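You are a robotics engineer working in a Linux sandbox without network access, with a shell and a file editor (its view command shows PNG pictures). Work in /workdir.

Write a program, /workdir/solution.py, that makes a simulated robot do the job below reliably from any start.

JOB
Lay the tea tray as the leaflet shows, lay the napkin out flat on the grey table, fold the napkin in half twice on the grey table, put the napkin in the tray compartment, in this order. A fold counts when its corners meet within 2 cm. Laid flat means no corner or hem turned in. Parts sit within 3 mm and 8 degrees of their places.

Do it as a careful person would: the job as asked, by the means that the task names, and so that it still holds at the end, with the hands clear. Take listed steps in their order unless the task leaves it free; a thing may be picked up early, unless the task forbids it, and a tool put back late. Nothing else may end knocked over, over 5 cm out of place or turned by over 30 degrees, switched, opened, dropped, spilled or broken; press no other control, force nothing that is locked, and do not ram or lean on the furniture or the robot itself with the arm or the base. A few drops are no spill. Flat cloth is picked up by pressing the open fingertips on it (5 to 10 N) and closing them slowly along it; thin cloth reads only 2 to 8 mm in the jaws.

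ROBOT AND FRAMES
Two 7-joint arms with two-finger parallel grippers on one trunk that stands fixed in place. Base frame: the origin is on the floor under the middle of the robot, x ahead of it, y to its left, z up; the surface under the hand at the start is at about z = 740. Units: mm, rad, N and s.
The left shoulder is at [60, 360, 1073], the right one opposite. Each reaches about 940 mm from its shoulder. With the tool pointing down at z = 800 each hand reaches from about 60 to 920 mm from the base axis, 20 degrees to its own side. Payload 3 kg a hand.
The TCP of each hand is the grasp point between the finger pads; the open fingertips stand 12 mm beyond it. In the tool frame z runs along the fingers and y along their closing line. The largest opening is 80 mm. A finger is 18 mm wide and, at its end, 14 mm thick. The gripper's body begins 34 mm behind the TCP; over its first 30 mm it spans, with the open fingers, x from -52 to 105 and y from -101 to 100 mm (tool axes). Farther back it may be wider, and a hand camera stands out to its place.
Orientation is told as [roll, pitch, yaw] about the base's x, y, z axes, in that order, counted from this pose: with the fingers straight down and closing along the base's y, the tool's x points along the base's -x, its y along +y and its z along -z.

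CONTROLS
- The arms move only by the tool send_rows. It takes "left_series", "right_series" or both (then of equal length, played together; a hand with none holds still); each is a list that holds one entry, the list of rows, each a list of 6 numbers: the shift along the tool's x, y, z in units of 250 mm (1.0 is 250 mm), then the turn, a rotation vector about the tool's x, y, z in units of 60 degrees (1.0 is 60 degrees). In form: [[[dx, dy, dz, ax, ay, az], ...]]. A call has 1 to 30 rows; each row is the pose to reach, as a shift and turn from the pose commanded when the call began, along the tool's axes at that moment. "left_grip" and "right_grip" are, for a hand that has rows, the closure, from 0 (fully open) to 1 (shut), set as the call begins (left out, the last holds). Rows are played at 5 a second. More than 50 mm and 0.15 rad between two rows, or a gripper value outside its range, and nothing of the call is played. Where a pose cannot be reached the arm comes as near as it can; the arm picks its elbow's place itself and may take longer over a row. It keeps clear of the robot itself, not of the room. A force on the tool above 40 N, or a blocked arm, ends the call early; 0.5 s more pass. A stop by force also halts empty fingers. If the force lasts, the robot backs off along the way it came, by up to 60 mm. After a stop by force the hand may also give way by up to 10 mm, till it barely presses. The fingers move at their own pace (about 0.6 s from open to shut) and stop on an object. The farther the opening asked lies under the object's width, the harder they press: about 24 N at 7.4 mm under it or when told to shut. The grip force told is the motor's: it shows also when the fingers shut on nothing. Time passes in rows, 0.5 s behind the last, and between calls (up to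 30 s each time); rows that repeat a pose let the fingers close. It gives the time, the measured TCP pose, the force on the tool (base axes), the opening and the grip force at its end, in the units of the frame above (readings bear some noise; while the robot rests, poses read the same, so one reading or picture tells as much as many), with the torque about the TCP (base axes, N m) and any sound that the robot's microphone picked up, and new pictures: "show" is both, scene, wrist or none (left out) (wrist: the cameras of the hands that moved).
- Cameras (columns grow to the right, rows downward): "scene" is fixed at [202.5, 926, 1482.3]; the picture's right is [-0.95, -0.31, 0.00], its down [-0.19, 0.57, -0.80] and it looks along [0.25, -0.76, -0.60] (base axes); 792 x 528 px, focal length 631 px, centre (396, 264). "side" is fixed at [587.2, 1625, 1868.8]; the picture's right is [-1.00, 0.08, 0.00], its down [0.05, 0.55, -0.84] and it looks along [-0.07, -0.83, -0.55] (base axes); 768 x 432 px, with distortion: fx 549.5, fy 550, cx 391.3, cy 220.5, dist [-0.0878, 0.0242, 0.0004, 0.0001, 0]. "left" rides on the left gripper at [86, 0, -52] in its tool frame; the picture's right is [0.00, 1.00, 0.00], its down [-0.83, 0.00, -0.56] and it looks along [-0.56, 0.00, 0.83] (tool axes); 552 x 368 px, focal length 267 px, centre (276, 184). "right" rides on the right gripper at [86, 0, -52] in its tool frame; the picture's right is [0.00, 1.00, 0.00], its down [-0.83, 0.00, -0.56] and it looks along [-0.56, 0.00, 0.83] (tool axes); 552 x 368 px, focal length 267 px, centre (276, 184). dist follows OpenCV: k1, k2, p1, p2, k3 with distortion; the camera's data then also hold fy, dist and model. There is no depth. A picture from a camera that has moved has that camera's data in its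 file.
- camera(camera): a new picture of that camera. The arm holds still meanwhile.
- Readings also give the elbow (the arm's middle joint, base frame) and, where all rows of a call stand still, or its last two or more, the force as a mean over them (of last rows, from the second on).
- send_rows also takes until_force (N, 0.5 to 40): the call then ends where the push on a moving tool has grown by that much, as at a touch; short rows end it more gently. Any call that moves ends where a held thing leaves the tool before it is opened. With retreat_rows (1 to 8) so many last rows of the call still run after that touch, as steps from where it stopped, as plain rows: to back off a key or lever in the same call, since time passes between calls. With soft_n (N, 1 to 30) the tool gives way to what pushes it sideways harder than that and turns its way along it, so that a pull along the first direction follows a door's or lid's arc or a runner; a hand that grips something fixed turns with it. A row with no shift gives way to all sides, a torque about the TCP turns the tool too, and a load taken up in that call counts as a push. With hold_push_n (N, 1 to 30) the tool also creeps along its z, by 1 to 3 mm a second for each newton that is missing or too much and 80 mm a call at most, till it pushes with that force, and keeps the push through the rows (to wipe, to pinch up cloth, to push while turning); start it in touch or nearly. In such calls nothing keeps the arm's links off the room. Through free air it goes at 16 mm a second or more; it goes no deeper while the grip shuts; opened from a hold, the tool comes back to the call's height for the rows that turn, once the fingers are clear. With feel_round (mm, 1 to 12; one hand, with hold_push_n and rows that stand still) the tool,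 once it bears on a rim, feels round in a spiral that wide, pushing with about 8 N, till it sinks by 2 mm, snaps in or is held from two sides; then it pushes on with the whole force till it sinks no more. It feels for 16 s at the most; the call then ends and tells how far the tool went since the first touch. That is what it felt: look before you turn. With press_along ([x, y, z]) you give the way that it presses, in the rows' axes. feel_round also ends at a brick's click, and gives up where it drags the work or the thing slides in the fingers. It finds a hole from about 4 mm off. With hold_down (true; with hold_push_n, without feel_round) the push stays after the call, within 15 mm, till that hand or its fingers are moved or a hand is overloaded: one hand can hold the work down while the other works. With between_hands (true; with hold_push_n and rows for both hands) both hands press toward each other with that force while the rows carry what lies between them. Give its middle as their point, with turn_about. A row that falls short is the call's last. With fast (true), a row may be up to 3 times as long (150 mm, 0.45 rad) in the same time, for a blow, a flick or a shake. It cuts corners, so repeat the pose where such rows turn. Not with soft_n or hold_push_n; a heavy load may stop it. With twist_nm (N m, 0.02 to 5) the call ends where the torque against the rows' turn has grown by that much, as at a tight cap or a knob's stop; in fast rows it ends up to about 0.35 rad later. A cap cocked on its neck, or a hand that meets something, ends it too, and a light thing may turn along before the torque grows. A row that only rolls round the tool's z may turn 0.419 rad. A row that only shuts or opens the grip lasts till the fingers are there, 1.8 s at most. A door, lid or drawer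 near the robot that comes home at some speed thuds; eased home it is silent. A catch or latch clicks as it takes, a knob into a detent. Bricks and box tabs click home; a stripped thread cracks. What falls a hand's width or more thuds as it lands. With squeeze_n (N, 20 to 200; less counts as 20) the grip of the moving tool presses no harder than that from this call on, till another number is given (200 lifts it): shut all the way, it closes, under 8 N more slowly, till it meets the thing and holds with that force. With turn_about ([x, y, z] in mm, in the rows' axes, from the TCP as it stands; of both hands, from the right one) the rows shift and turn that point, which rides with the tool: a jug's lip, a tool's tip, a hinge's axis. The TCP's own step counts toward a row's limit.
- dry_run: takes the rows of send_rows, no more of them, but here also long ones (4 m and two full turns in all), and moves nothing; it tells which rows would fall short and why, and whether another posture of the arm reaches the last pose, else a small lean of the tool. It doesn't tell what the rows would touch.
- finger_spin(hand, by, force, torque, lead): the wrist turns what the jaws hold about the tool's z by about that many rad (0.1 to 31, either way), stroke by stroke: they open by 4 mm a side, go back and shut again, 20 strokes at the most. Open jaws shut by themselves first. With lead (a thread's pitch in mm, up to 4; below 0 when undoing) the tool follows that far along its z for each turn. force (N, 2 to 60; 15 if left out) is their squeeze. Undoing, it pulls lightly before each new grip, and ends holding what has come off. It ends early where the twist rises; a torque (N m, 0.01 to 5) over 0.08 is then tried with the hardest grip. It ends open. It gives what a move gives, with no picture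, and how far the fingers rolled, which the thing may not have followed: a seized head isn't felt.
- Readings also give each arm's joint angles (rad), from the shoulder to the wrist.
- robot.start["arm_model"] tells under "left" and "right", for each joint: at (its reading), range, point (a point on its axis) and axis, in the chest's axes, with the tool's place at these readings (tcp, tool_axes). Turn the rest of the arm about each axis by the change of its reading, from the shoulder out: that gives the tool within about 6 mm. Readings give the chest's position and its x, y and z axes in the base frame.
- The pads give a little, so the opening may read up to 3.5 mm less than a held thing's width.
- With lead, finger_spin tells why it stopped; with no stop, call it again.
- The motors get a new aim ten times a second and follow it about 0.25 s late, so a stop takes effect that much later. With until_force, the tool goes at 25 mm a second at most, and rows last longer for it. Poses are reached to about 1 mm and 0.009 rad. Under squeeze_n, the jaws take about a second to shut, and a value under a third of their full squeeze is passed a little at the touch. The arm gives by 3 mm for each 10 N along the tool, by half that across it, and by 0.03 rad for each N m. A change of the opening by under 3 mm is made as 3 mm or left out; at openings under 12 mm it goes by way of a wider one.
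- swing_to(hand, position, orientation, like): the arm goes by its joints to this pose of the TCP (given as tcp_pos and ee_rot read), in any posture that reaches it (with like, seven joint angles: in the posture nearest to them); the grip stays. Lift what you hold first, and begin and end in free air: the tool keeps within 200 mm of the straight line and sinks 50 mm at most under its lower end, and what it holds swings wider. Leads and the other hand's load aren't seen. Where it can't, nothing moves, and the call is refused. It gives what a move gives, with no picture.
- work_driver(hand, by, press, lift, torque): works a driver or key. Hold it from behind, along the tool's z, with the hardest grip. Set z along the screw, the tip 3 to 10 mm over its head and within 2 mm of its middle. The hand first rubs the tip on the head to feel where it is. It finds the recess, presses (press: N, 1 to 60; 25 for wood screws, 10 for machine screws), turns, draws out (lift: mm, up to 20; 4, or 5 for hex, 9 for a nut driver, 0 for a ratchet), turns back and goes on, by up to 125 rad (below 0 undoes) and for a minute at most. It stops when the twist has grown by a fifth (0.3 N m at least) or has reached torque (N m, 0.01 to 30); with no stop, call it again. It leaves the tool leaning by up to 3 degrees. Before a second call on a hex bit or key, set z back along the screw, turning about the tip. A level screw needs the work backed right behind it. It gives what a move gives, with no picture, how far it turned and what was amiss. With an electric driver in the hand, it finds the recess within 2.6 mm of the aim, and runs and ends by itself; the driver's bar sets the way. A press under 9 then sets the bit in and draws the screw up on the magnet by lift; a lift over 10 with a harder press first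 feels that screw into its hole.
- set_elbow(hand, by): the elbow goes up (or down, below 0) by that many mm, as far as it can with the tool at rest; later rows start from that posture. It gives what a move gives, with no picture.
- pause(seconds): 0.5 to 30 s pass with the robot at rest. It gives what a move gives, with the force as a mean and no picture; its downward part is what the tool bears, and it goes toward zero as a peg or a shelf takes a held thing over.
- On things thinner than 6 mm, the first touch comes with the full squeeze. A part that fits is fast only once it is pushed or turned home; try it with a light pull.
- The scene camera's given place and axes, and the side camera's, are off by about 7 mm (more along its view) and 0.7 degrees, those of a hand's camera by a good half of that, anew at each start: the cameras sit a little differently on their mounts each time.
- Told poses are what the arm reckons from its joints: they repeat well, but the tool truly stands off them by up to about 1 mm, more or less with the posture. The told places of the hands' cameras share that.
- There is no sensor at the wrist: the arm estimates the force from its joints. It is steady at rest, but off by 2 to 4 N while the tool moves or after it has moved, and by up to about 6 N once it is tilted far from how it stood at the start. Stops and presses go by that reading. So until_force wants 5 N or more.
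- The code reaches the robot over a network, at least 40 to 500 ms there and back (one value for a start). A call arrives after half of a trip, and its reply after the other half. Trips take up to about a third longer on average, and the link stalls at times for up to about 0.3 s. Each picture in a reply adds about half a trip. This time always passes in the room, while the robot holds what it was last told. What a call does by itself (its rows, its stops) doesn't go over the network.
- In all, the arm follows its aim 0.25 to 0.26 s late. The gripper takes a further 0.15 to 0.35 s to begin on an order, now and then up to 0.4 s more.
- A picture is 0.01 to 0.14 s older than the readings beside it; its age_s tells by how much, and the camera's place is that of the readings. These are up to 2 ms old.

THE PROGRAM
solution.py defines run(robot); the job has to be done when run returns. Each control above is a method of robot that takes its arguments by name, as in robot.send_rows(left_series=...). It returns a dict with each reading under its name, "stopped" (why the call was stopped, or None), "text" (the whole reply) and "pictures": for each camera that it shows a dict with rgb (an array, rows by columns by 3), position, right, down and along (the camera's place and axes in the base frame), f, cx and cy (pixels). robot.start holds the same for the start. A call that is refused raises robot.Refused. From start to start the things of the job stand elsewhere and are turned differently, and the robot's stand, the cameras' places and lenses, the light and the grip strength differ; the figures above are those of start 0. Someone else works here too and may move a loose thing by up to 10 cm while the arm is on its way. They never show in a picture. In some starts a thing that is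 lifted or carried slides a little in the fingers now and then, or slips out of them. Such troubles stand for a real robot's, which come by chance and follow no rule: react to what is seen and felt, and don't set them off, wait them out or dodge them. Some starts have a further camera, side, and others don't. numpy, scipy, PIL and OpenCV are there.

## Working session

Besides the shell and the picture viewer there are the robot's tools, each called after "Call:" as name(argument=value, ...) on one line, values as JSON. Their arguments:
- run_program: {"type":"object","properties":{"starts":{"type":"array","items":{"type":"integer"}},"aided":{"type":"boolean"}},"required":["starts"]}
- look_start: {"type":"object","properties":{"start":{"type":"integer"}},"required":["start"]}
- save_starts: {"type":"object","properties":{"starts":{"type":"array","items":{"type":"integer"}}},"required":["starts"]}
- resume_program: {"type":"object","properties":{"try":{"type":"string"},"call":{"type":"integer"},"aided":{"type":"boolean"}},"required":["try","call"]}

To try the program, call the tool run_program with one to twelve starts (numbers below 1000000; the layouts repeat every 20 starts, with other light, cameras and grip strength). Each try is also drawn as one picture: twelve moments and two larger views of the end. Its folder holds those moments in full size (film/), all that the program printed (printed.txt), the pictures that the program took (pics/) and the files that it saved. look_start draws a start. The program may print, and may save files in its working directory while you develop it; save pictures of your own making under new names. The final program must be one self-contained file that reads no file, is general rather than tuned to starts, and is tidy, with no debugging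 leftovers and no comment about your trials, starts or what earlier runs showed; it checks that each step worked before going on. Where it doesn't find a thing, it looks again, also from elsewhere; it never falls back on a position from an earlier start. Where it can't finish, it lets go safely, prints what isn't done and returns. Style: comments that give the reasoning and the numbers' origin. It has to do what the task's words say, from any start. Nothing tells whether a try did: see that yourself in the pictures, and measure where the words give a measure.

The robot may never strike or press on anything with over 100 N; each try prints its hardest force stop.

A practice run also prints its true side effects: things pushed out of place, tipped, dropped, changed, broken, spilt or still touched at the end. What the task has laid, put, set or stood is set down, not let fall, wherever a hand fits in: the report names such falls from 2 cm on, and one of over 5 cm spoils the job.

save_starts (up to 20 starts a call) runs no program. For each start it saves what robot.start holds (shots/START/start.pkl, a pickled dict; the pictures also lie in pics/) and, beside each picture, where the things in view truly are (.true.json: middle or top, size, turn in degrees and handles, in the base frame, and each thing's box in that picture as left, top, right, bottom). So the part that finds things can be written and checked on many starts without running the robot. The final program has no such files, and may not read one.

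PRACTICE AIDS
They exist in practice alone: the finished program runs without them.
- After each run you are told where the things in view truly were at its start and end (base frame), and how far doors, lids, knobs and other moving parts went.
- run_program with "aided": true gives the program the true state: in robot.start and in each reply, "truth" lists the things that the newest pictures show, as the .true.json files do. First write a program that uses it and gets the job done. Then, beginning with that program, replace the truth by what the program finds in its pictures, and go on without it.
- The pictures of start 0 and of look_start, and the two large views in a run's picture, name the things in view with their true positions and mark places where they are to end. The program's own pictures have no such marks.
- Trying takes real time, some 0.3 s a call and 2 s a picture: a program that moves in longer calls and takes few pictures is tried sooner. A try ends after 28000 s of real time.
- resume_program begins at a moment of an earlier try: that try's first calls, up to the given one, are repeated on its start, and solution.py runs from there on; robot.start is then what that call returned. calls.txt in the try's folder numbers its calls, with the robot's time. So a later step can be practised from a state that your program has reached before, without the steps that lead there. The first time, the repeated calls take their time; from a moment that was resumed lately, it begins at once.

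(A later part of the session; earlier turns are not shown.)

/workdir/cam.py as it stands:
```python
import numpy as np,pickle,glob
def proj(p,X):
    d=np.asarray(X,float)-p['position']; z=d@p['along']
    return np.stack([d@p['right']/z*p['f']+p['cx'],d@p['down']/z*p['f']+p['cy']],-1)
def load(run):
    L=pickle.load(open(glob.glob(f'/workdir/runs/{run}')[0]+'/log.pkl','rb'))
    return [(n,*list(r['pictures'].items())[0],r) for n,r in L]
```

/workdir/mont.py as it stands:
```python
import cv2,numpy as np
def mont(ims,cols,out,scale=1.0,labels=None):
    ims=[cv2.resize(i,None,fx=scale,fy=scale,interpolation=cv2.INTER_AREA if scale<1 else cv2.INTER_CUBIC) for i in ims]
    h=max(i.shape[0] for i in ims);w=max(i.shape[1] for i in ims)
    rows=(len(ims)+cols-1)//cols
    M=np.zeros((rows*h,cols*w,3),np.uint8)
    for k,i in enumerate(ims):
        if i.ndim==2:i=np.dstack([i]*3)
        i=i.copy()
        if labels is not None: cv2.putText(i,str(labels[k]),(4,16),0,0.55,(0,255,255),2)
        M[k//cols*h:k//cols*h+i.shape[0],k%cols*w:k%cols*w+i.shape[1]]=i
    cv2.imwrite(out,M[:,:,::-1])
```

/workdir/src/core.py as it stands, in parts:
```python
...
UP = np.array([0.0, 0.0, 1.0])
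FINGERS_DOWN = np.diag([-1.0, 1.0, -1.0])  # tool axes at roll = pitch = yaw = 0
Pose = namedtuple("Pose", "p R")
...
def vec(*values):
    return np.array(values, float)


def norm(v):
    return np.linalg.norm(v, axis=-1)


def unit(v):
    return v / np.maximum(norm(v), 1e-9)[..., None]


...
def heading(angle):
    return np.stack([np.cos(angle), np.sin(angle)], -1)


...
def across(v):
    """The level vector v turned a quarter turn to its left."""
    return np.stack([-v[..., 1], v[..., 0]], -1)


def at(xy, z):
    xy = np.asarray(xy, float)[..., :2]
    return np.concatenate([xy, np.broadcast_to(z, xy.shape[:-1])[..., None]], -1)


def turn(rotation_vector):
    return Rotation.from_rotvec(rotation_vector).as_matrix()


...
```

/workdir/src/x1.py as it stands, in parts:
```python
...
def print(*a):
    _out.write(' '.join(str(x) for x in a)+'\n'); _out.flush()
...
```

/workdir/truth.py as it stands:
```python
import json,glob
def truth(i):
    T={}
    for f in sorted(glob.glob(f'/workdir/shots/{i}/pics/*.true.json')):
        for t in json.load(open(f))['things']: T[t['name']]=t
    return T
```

View /workdir/v/a.jpg

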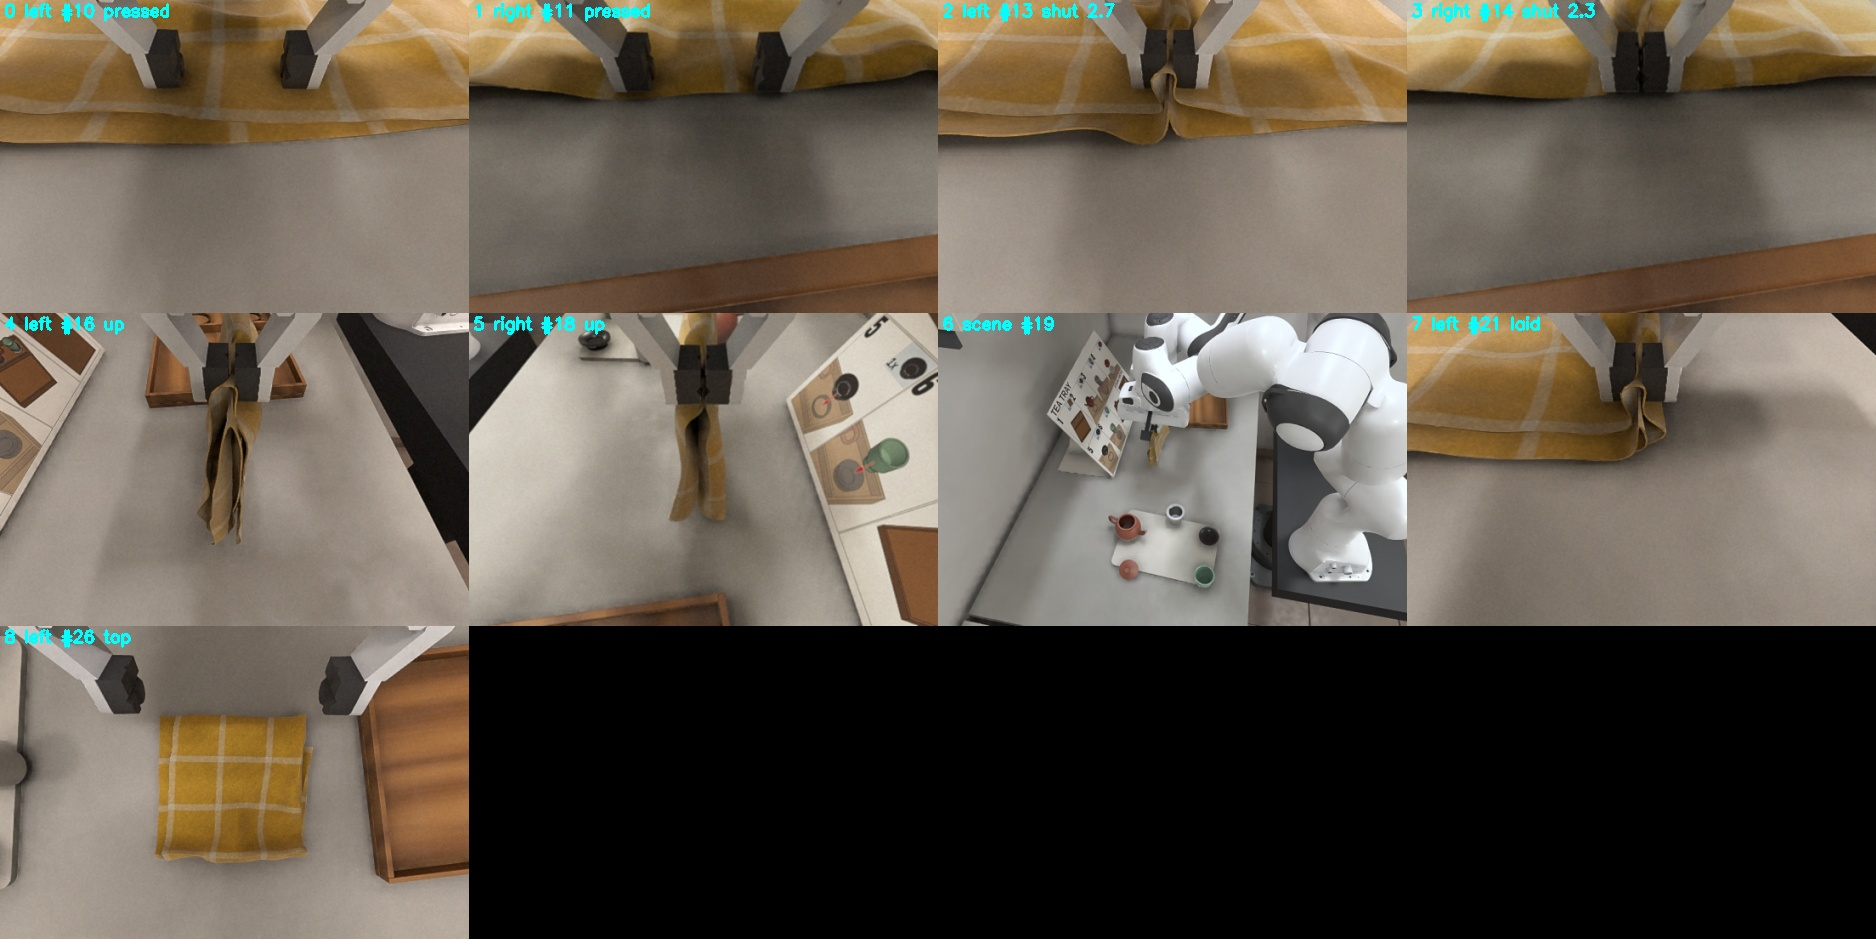

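```bash
cd /workdir
python3 -c "
from cam import *;from mont import *
ims=[]
for s in (0,3,11,12):
    L=load('016_start%d'%s)
    for k in (0,1): ims.append(np.ascontiguousarray(L[k][2]['rgb'][240:,60:492]))
mont(ims,2,'v/a.jpg',2.3)
"
```

```text
(no output)
```

View /workdir/v/a.jpg

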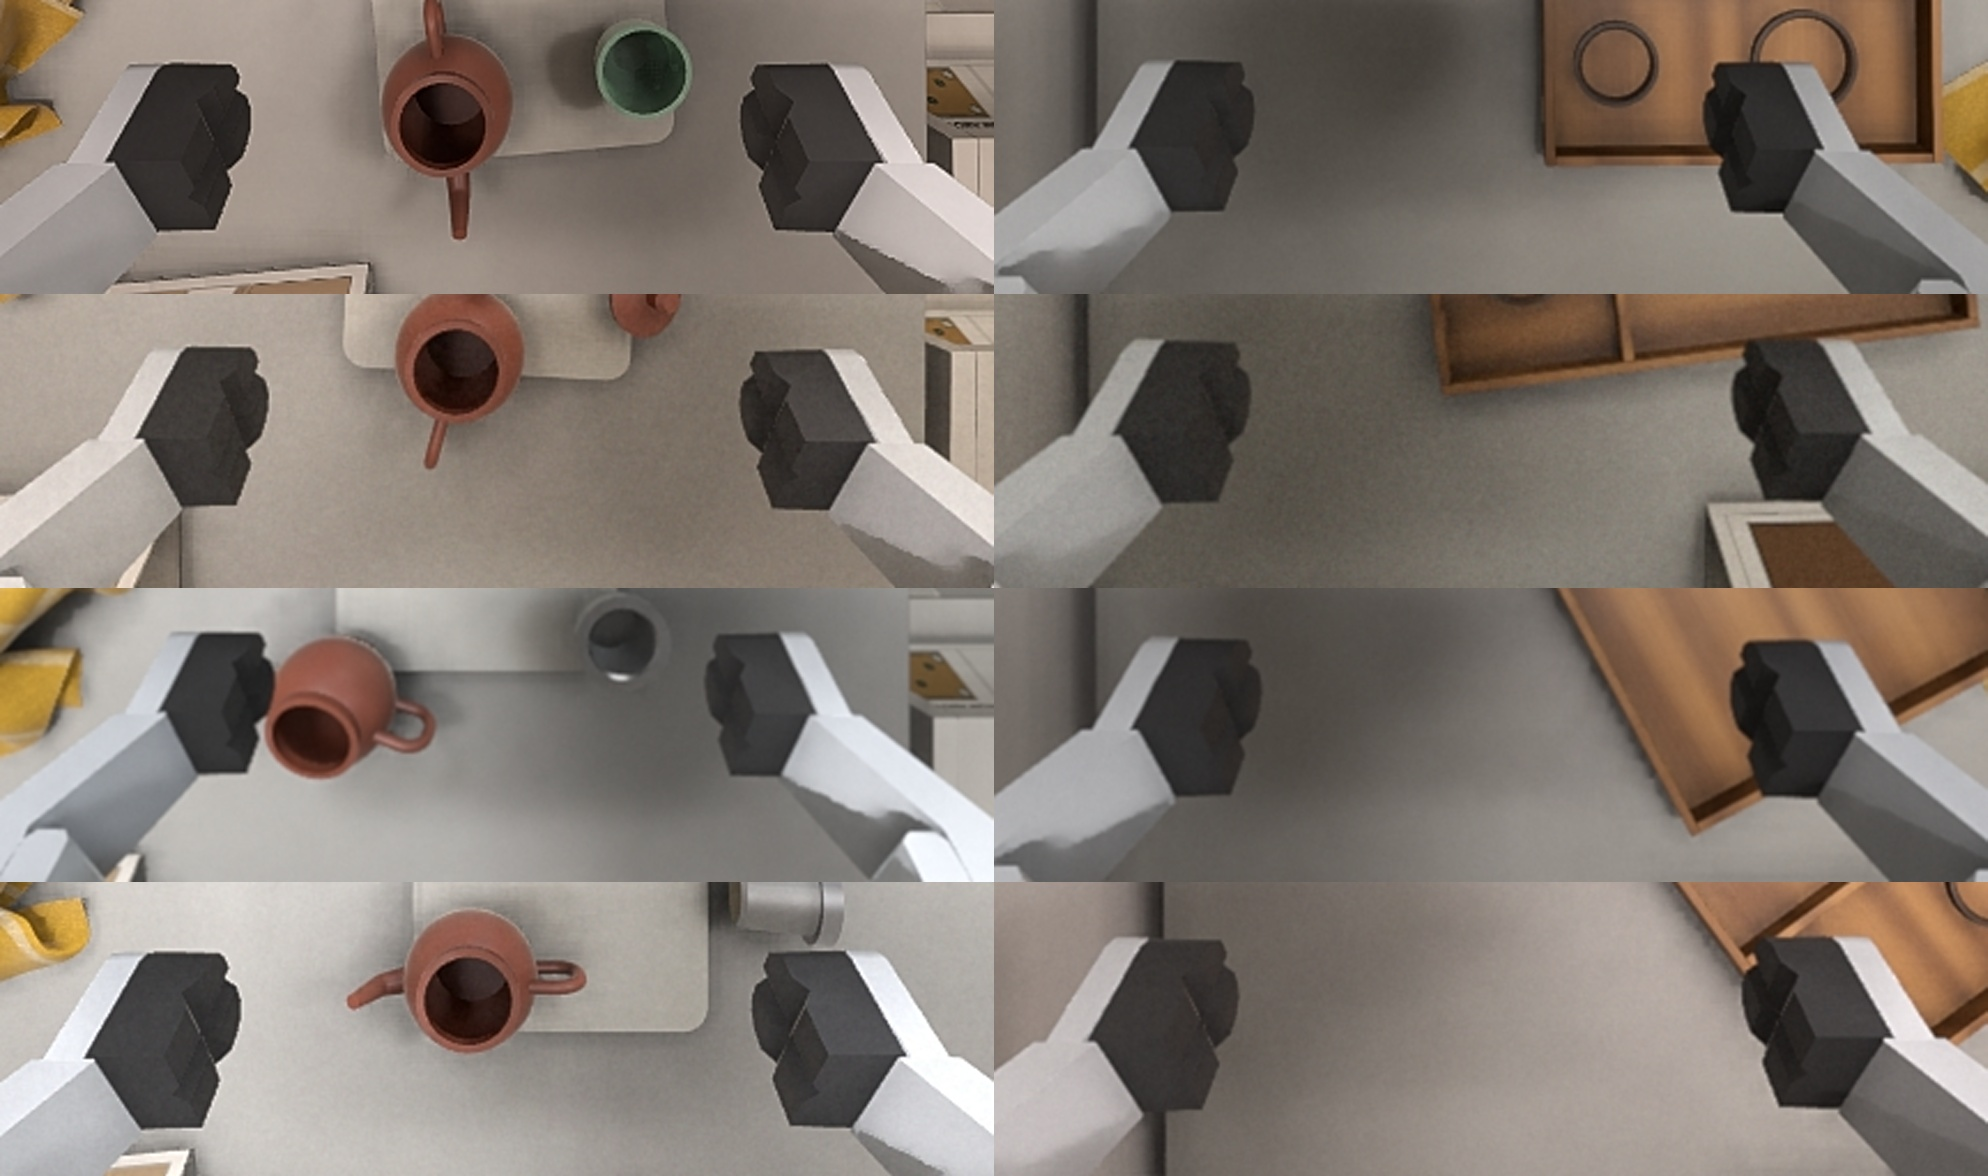

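```bash
cd /workdir && python3 -c "
from cam import *;from mont import *
ims=[]
for s in (0,3):
    L=load('016_start%d'%s)
    for k in (14,16): ims.append(np.ascontiguousarray(L[k][2]['rgb'][::-1,::-1]))
mont(ims,2,'v/a.jpg',1.8)
from truth import *
ims=[]
for s,k in ((0,7),(0,8),(3,7),(12,7),(12,11),(16,8),(13,7),(14,8)):
    L=load('016_start%d'%s);T=truth(s)
    for n in ('clay teapot','tea infuser','teapot lid','cup saucer','tea cup'):
        p=L[k][2];u=proj(p,T[n]['centre']);d=np.linalg.norm(np.array(T[n]['centre'])-p['position'])
        r=(80 if n=='clay teapot' else 42)*267/((np.array(T[n]['centre'])-p['position'])@p['along'])
        sc=120/r;M=np.array([[-sc,0,120+sc*u[0]],[0,-sc,120+sc*u[1]]])
        ims.append(cv2.warpAffine(p['rgb'],M,(240,240),flags=cv2.INTER_CUBIC))
ims=[ims[i*5+j] for j in range(5) for i in range(8)]
mont(ims,8,'v/b.jpg',1)
"
```

```text
(no output)
```

View /workdir/v/a.jpg

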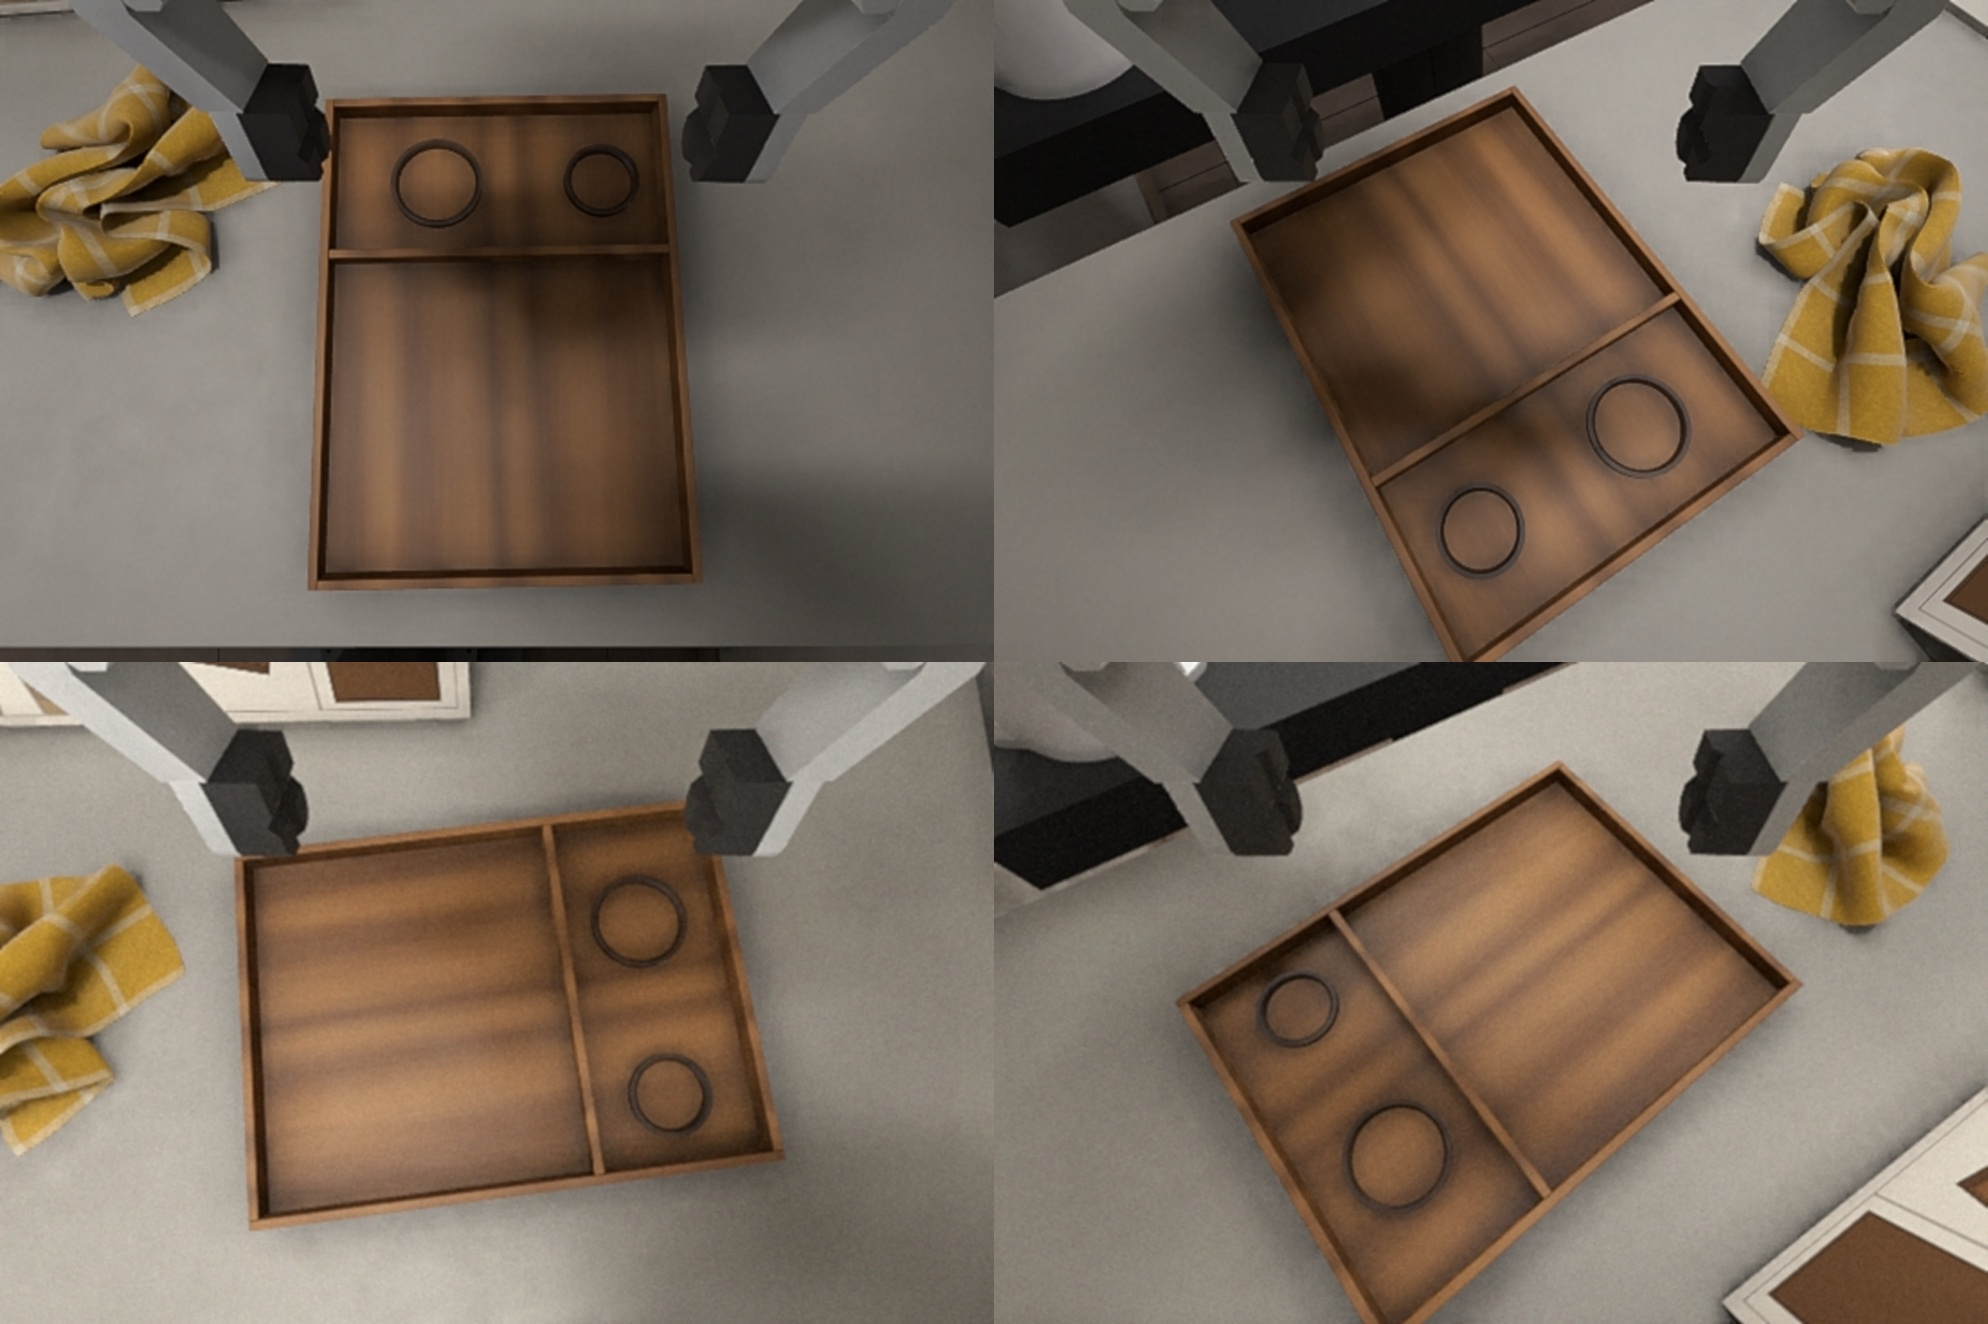

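View /workdir/v/b.jpg

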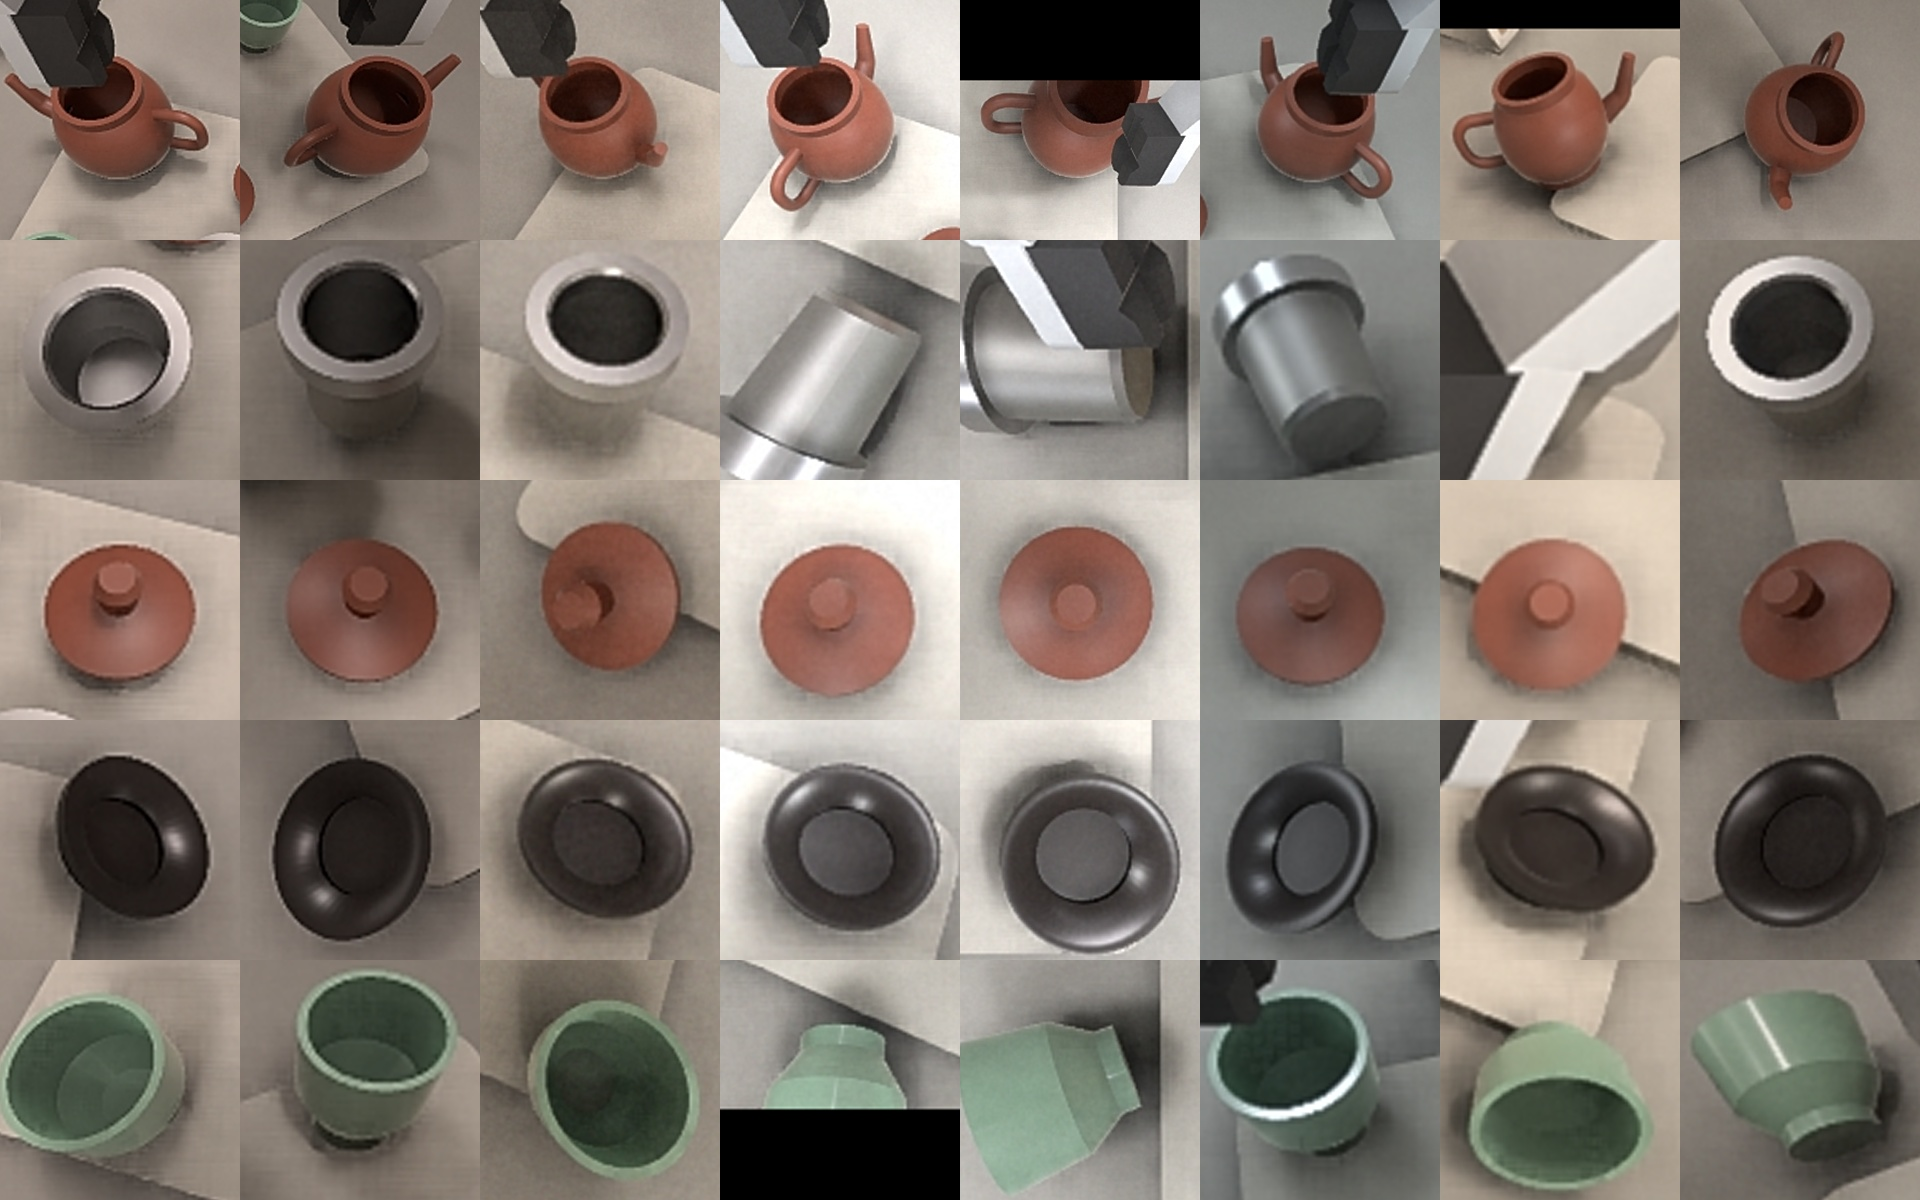

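```bash
cd /workdir && cat > src/see.py <<'EOF'


# ---------------------------------------------------------------- pictures

# The hand camera as told: its place in the tool frame, and its right, down and viewing axes.
CAMERA_PITCH = 0.596
CAMERA = Pose(vec(86, 0, -52), turn([0, -CAMERA_PITCH, 0]) @ turn(np.pi / 2 * UP))
LIGHT, WARM, RED, GREEN, ANY = range(5)  # what falls off across an edge; ANY is light, either way


def apply(pose, points):
    return points @ pose.R.T + pose.p


def local(pose, points):
    return (points - pose.p) @ pose.R


def compose(a, b):
    return Pose(apply(a, b.p), a.R @ b.R)


def inverse(pose):
    return Pose(-pose.p @ pose.R, pose.R.T)


def nudged(pose, change):
    """The pose shifted and turned by six numbers along its own axes."""
    return compose(pose, Pose(change[:3], turn(change[3:])))


def box(*spans):
    return np.array(list(itertools.product(*spans)), float)


def sample(image, pixels, outside=0.0):
    flat = pixels.reshape(-1, 2)[:, ::-1].T
    return ndimage.map_coordinates(image, flat, np.float32, order=1, cval=outside).reshape(pixels.shape[:-1])


def disc(radius):
    return cv2.getStructuringElement(cv2.MORPH_ELLIPSE, (2 * radius + 1,) * 2)


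def grown(mask, by):
    operation = cv2.dilate if by > 0 else cv2.erode
    return operation(mask.astype(np.uint8), disc(abs(by))) > 0


def white_balanced(rgb):
    """Takes the colour cast out: the commonest nearly grey colour is the grey table."""
    image = cv2.GaussianBlur(rgb.astype(np.float32), (0, 0), 0.7) + 1
    pixels = image[::4, ::4].reshape(-1, 3)
    tints = np.log(pixels / pixels[:, 1:2])[pixels[:, 1] >= np.percentile(pixels[:, 1], 25)]
    cast = vec(0.04, 0, -0.04)
    for reach in (0.25, 0.12, 0.06):
        near = norm(tints - cast) < reach
        if near.mean() > 0.03:
            cast = np.median(tints[near], 0)
    return image / np.exp(cast).astype(np.float32)


class View:
    """A hand camera's picture, with its colours sorted and its pose corrected by `mount`."""

    def __init__(self, picture, mount, opening):
        axes = np.column_stack([picture["right"], picture["down"], picture["along"]])
        self.told = Pose(vec(*picture["position"]), Rotation.from_matrix(axes).as_matrix())
        self.tool = compose(self.told, inverse(CAMERA))
        self.camera = nudged(self.told, mount)
        self.focal, self.centre = picture["f"], vec(picture["cx"], picture["cy"])
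        r, g, b = cv2.split(white_balanced(picture["rgb"]))
        light = (r + g + b) / 3
        self.channels = (light, r - b, r - g, g - r, light)
        self.shape = light.shape
        # Between red (0) and yellow (1), clay lies at 0.2, the tray's wood at 0.44 and the napkin at 0.67.
        self.hue = (g - b) / np.maximum(r - b, 1)
        self.saturation = (r - b) / (r + 12)
        self.greenness = (g - r) / (g + 12)
        self.clear = np.ones(self.shape, bool)
        for side in (-1, 1):
            inner = side * (opening / 2 - 1)
            self.hide(apply(self.tool, box((-10, 10), (inner, inner + side * 16), (-13, 13))))
            self.hide(apply(self.tool, np.vstack([box((-11, 11), (inner + side * 8, inner + side * 18), [-11]),
                                                  box((-15, 15), (inner + side * 20, inner + side * 50), [-50])])))

    def project(self, points, camera=None):
        seen = local(camera or self.camera, points)
        return self.centre + self.focal * seen[..., :2] / np.maximum(seen[..., 2:], 5.0)

    def on_level(self, pixels, z):
        rays = at((pixels - self.centre) / self.focal, 1.0) @ self.camera.R.T
        return self.camera.p + rays * (z - self.camera.p[2]) / np.minimum(rays[..., 2:], -0.02)

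    def covered_by(self, points):
        mask = np.zeros(self.shape, np.uint8)
        cv2.fillConvexPoly(mask, cv2.convexHull(np.round(self.project(points)).astype(np.int32)), 1)
        return mask > 0

    def hide(self, points):
        self.clear &= ~grown(self.covered_by(points), 3)

    def shows(self, points):
        return sample(self.clear, self.project(points)) > 0.99

    def colour(self, name):
        if name == "green":
            return self.clear & (self.greenness > 0.09)
        if name == "black":
            surround = cv2.morphologyEx(self.channels[LIGHT], cv2.MORPH_CLOSE, np.ones((121, 121), np.uint8))
            return self.clear & (self.channels[LIGHT] < 0.55 * surround) & (self.saturation < 0.25) & (self.greenness < 0.06)
        low, high, least = {"clay": (-0.2, 0.32, 0.3), "wood": (0.32, 0.55, 0.27), "yellow": (0.55, 0.95, 0.2)}[name]
        return self.clear & (self.hue > low) & (self.hue < high) & (self.saturation > least)


# ---------------------------------------------------------------- fitting models to edges

# Points of a model's edges in its own frame, for each the direction in the picture
# in which its channel falls off, and that channel.
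Edges = namedtuple("Edges", "points normals channel")


def edges_of(view, pose, points, tangents, outward, channel):
    """Edges from points along curves; `outward` tells the side on which the channel is lower."""
    pixels, ahead, out = (view.project(apply(pose, p)) for p in (points, points + tangents, points + outward))
    normals = across(unit(ahead - pixels))
    return Edges(points, normals * np.sign(np.sum(normals * (out - pixels), -1))[:, None], channel)


def line_edges(view, pose, a, b, outward, channel, count):
    points = a + np.linspace(0.06, 0.94, count)[:, None] * (b - a)
    return edges_of(view, pose, points, unit(b - a), outward, channel)


def circle(radius, z, count=48):
    return at(radius * heading(np.arange(count) * 2 * np.pi / count), z)


def circle_edges(view, pose, centre, radius, outward, channel):
    spokes = circle(1.0, 0.0, 36)
    return edges_of(view, pose, centre + radius * spokes, np.cross(UP, spokes), outward * spokes, channel)


def fall_off(view, edges, pixels, offsets):
    """How steeply the edges' channel falls at each of `offsets` along the normals, and if that is in view."""
    spots = pixels[..., None, :] + offsets[:, None] * edges.normals[:, None, :]
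    half = 0.75 * edges.normals[:, None, :]
    image = view.channels[edges.channel]
    fall = sample(image, spots - half, np.nan) - sample(image, spots + half, np.nan)
    visible = np.isfinite(fall) & (sample(view.clear, spots) > 0.5)
    fall = np.where(visible, fall, 0.0)
    return (abs(fall) if edges.channel == ANY else fall), visible


def find_edges(view, pose, edges, reach):
    """The nearest clear edge within `reach` px of each model point: its pixel and a weight."""
    pixels = view.project(apply(pose, edges.points))
    offsets = np.arange(-reach - 0.5, reach + 0.6, 0.5)
    fall, visible = fall_off(view, edges, pixels, offsets)
    before, here, after = fall[:, :-2], fall[:, 1:-1], fall[:, 2:]
    peaks = (here > before) & (here >= after) & visible[:, :-2] & visible[:, 2:]
    merit = np.where(peaks, np.sqrt(np.maximum(here, 0)) * np.exp(-0.7 * (offsets[1:-1] / reach) ** 2), 0)
    best = np.arange(len(pixels)), merit.argmax(1)
    between_samples = 0.25 * (before[best] - after[best]) / np.minimum((before - 2 * here + after)[best], -1e-6)
    found = pixels + (offsets[1:-1][best[1]] + np.clip(between_samples, -0.25, 0.25))[:, None] * edges.normals
    # Grain makes steps of up to 2 grey levels.
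    return found, np.clip((here[best] - 2) / 5, 0, 1) * (merit[best] > 0) * visible[:, len(offsets) // 2]


def edge_misfit(views, poses, model, reach):
    """Matches a model to each view; gives a function from new poses and cameras to the misses in px."""
    matches = []
    for view, pose in zip(views, poses):
        groups = [(edges.points, edges.normals, *find_edges(view, pose, edges, reach)) for edges in model(view, pose)]
        matches.append([np.concatenate(column) for column in zip(*groups)])

    def misses(new_poses, cameras):
        return np.concatenate([
            weight * np.sum((view.project(apply(pose, points), camera) - found) * normals, -1)
            for view, pose, camera, (points, normals, found, weight) in zip(views, new_poses, cameras, matches)])
    return misses


def solve(misses, start, spread, reach):
    """Robust least squares of `misses`, with each unknown expected within its `spread` of zero."""
    softness = 0.2 + 0.2 * reach

    def cost(x):
        miss = misses(x * spread) / softness
        return np.concatenate([softness * np.sign(miss) * np.sqrt(np.log1p(miss ** 2)), x])
    return least_squares(cost, start / spread, method="lm", max_nfev=25 * len(start), ftol=1e-5).x * spread


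def fit(views, pose, model, spread, reaches):
    """The pose near `pose` at which the model's edges lie on those of the pictures."""
    change = np.zeros(6)
    for reach in reaches:
        misses = edge_misfit(views, [nudged(pose, change)] * len(views), model, reach)
        change = solve(lambda x: misses([nudged(pose, x)] * len(views), [view.camera for view in views]),
                       change, spread, reach)
    return nudged(pose, change)


def agreement(views, pose, model):
    """The share of the model's visible edges that the pictures bear out, and the share that is visible."""
    borne, shown = [], []
    for view in views:
        for edges in model(view, pose):
            points = apply(pose, edges.points)
            found, weight = find_edges(view, pose, edges, 3)
            borne.append(weight * (norm(found - view.project(points)) < 1.3))
            shown.append(view.shows(points))
    borne, shown = np.concatenate(borne), np.concatenate(shown)
    return borne[shown].sum() / max(shown.sum(), 20), shown.mean()
EOF
cat > lib.py <<'EOF'
# dev: load the src modules into one namespace
import os,glob,pickle
def dbg(*a): pass
for _f in ('core','see','things','cloth_eye','room','job','parts','cloth'):
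    if os.path.exists(f'/workdir/src/{_f}.py'): exec(compile(open(f'/workdir/src/{_f}.py').read(),_f+'.py','exec'))
from cam import load
from mont import mont
from truth import truth
np.set_printoptions(suppress=True,precision=2,linewidth=220)
def draw(pic,view,items,scale=2,crop=None):
    im=cv2.resize(pic['rgb'],None,fx=scale,fy=scale,interpolation=cv2.INTER_CUBIC)
    for pose,model in items:
        for e in model(view,pose):
            for u in view.project(apply(pose,e.points)):
                if abs(u).max()<2000: cv2.circle(im,tuple(np.round(((u+.5)*scale-.5)*16).astype(int)),16,(0,255,255),-1,cv2.LINE_AA,4)
    return im
EOF
cat > /tmp/t1.py <<'EOF'
import sys; sys.path.insert(0,'/workdir')
from lib import *
L=load('016_start0')
for n,c,p,r in L[:6]:
    if c=='scene': continue
    v=View(p,np.zeros(6),80); st=r['state']
    R=Rotation.from_euler('xyz',st[c+'_ee_rot']).as_matrix()@FINGERS_DOWN
    print(v.tool.p-st[c+'_tcp_pos'],Rotation.from_matrix(R.T@v.tool.R).as_rotvec()*1000)
ims=[]
for s in (0,3,4):
    L=load('016_start%d'%s); t=truth(s)['tea tray']; T=Pose(at(t['centre'],740),turn(np.radians(t['yaw'])*UP))
    p=L[14][2]; v=View(p,np.zeros(6),80)
    X,Y=np.meshgrid(np.arange(-130,130,.4),np.arange(170,-170,-.4))
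    uv=v.project(apply(T,np.dstack([X,Y,X*0+10]))).astype(np.float32)
    im=cv2.remap(p['rgb'],uv[...,0],uv[...,1],cv2.INTER_CUBIC)
    for x in range(-120,121,20):
        for y in range(-160,161,20): cv2.circle(im,(int((x+130)/.4),int((170-y)/.4)),2 if x and y else 4,(0,255,255),-1)
    ims.append(im)
mont(ims,3,'v/a.jpg')
EOF
python3 /tmp/t1.py
```

```text
[0.88 0.31 0.64] [-0.67 -0.1   1.14]
[-0.66 -0.12 -0.19] [-0.51  0.21  1.45]
[1.09 0.51 0.29] [-0.78  0.7   1.06]
[-0.56 -0.33 -0.28] [-0.86 -0.39  0.45]
[0.84 0.81 0.94] [-3.94 -0.3   5.42]
```

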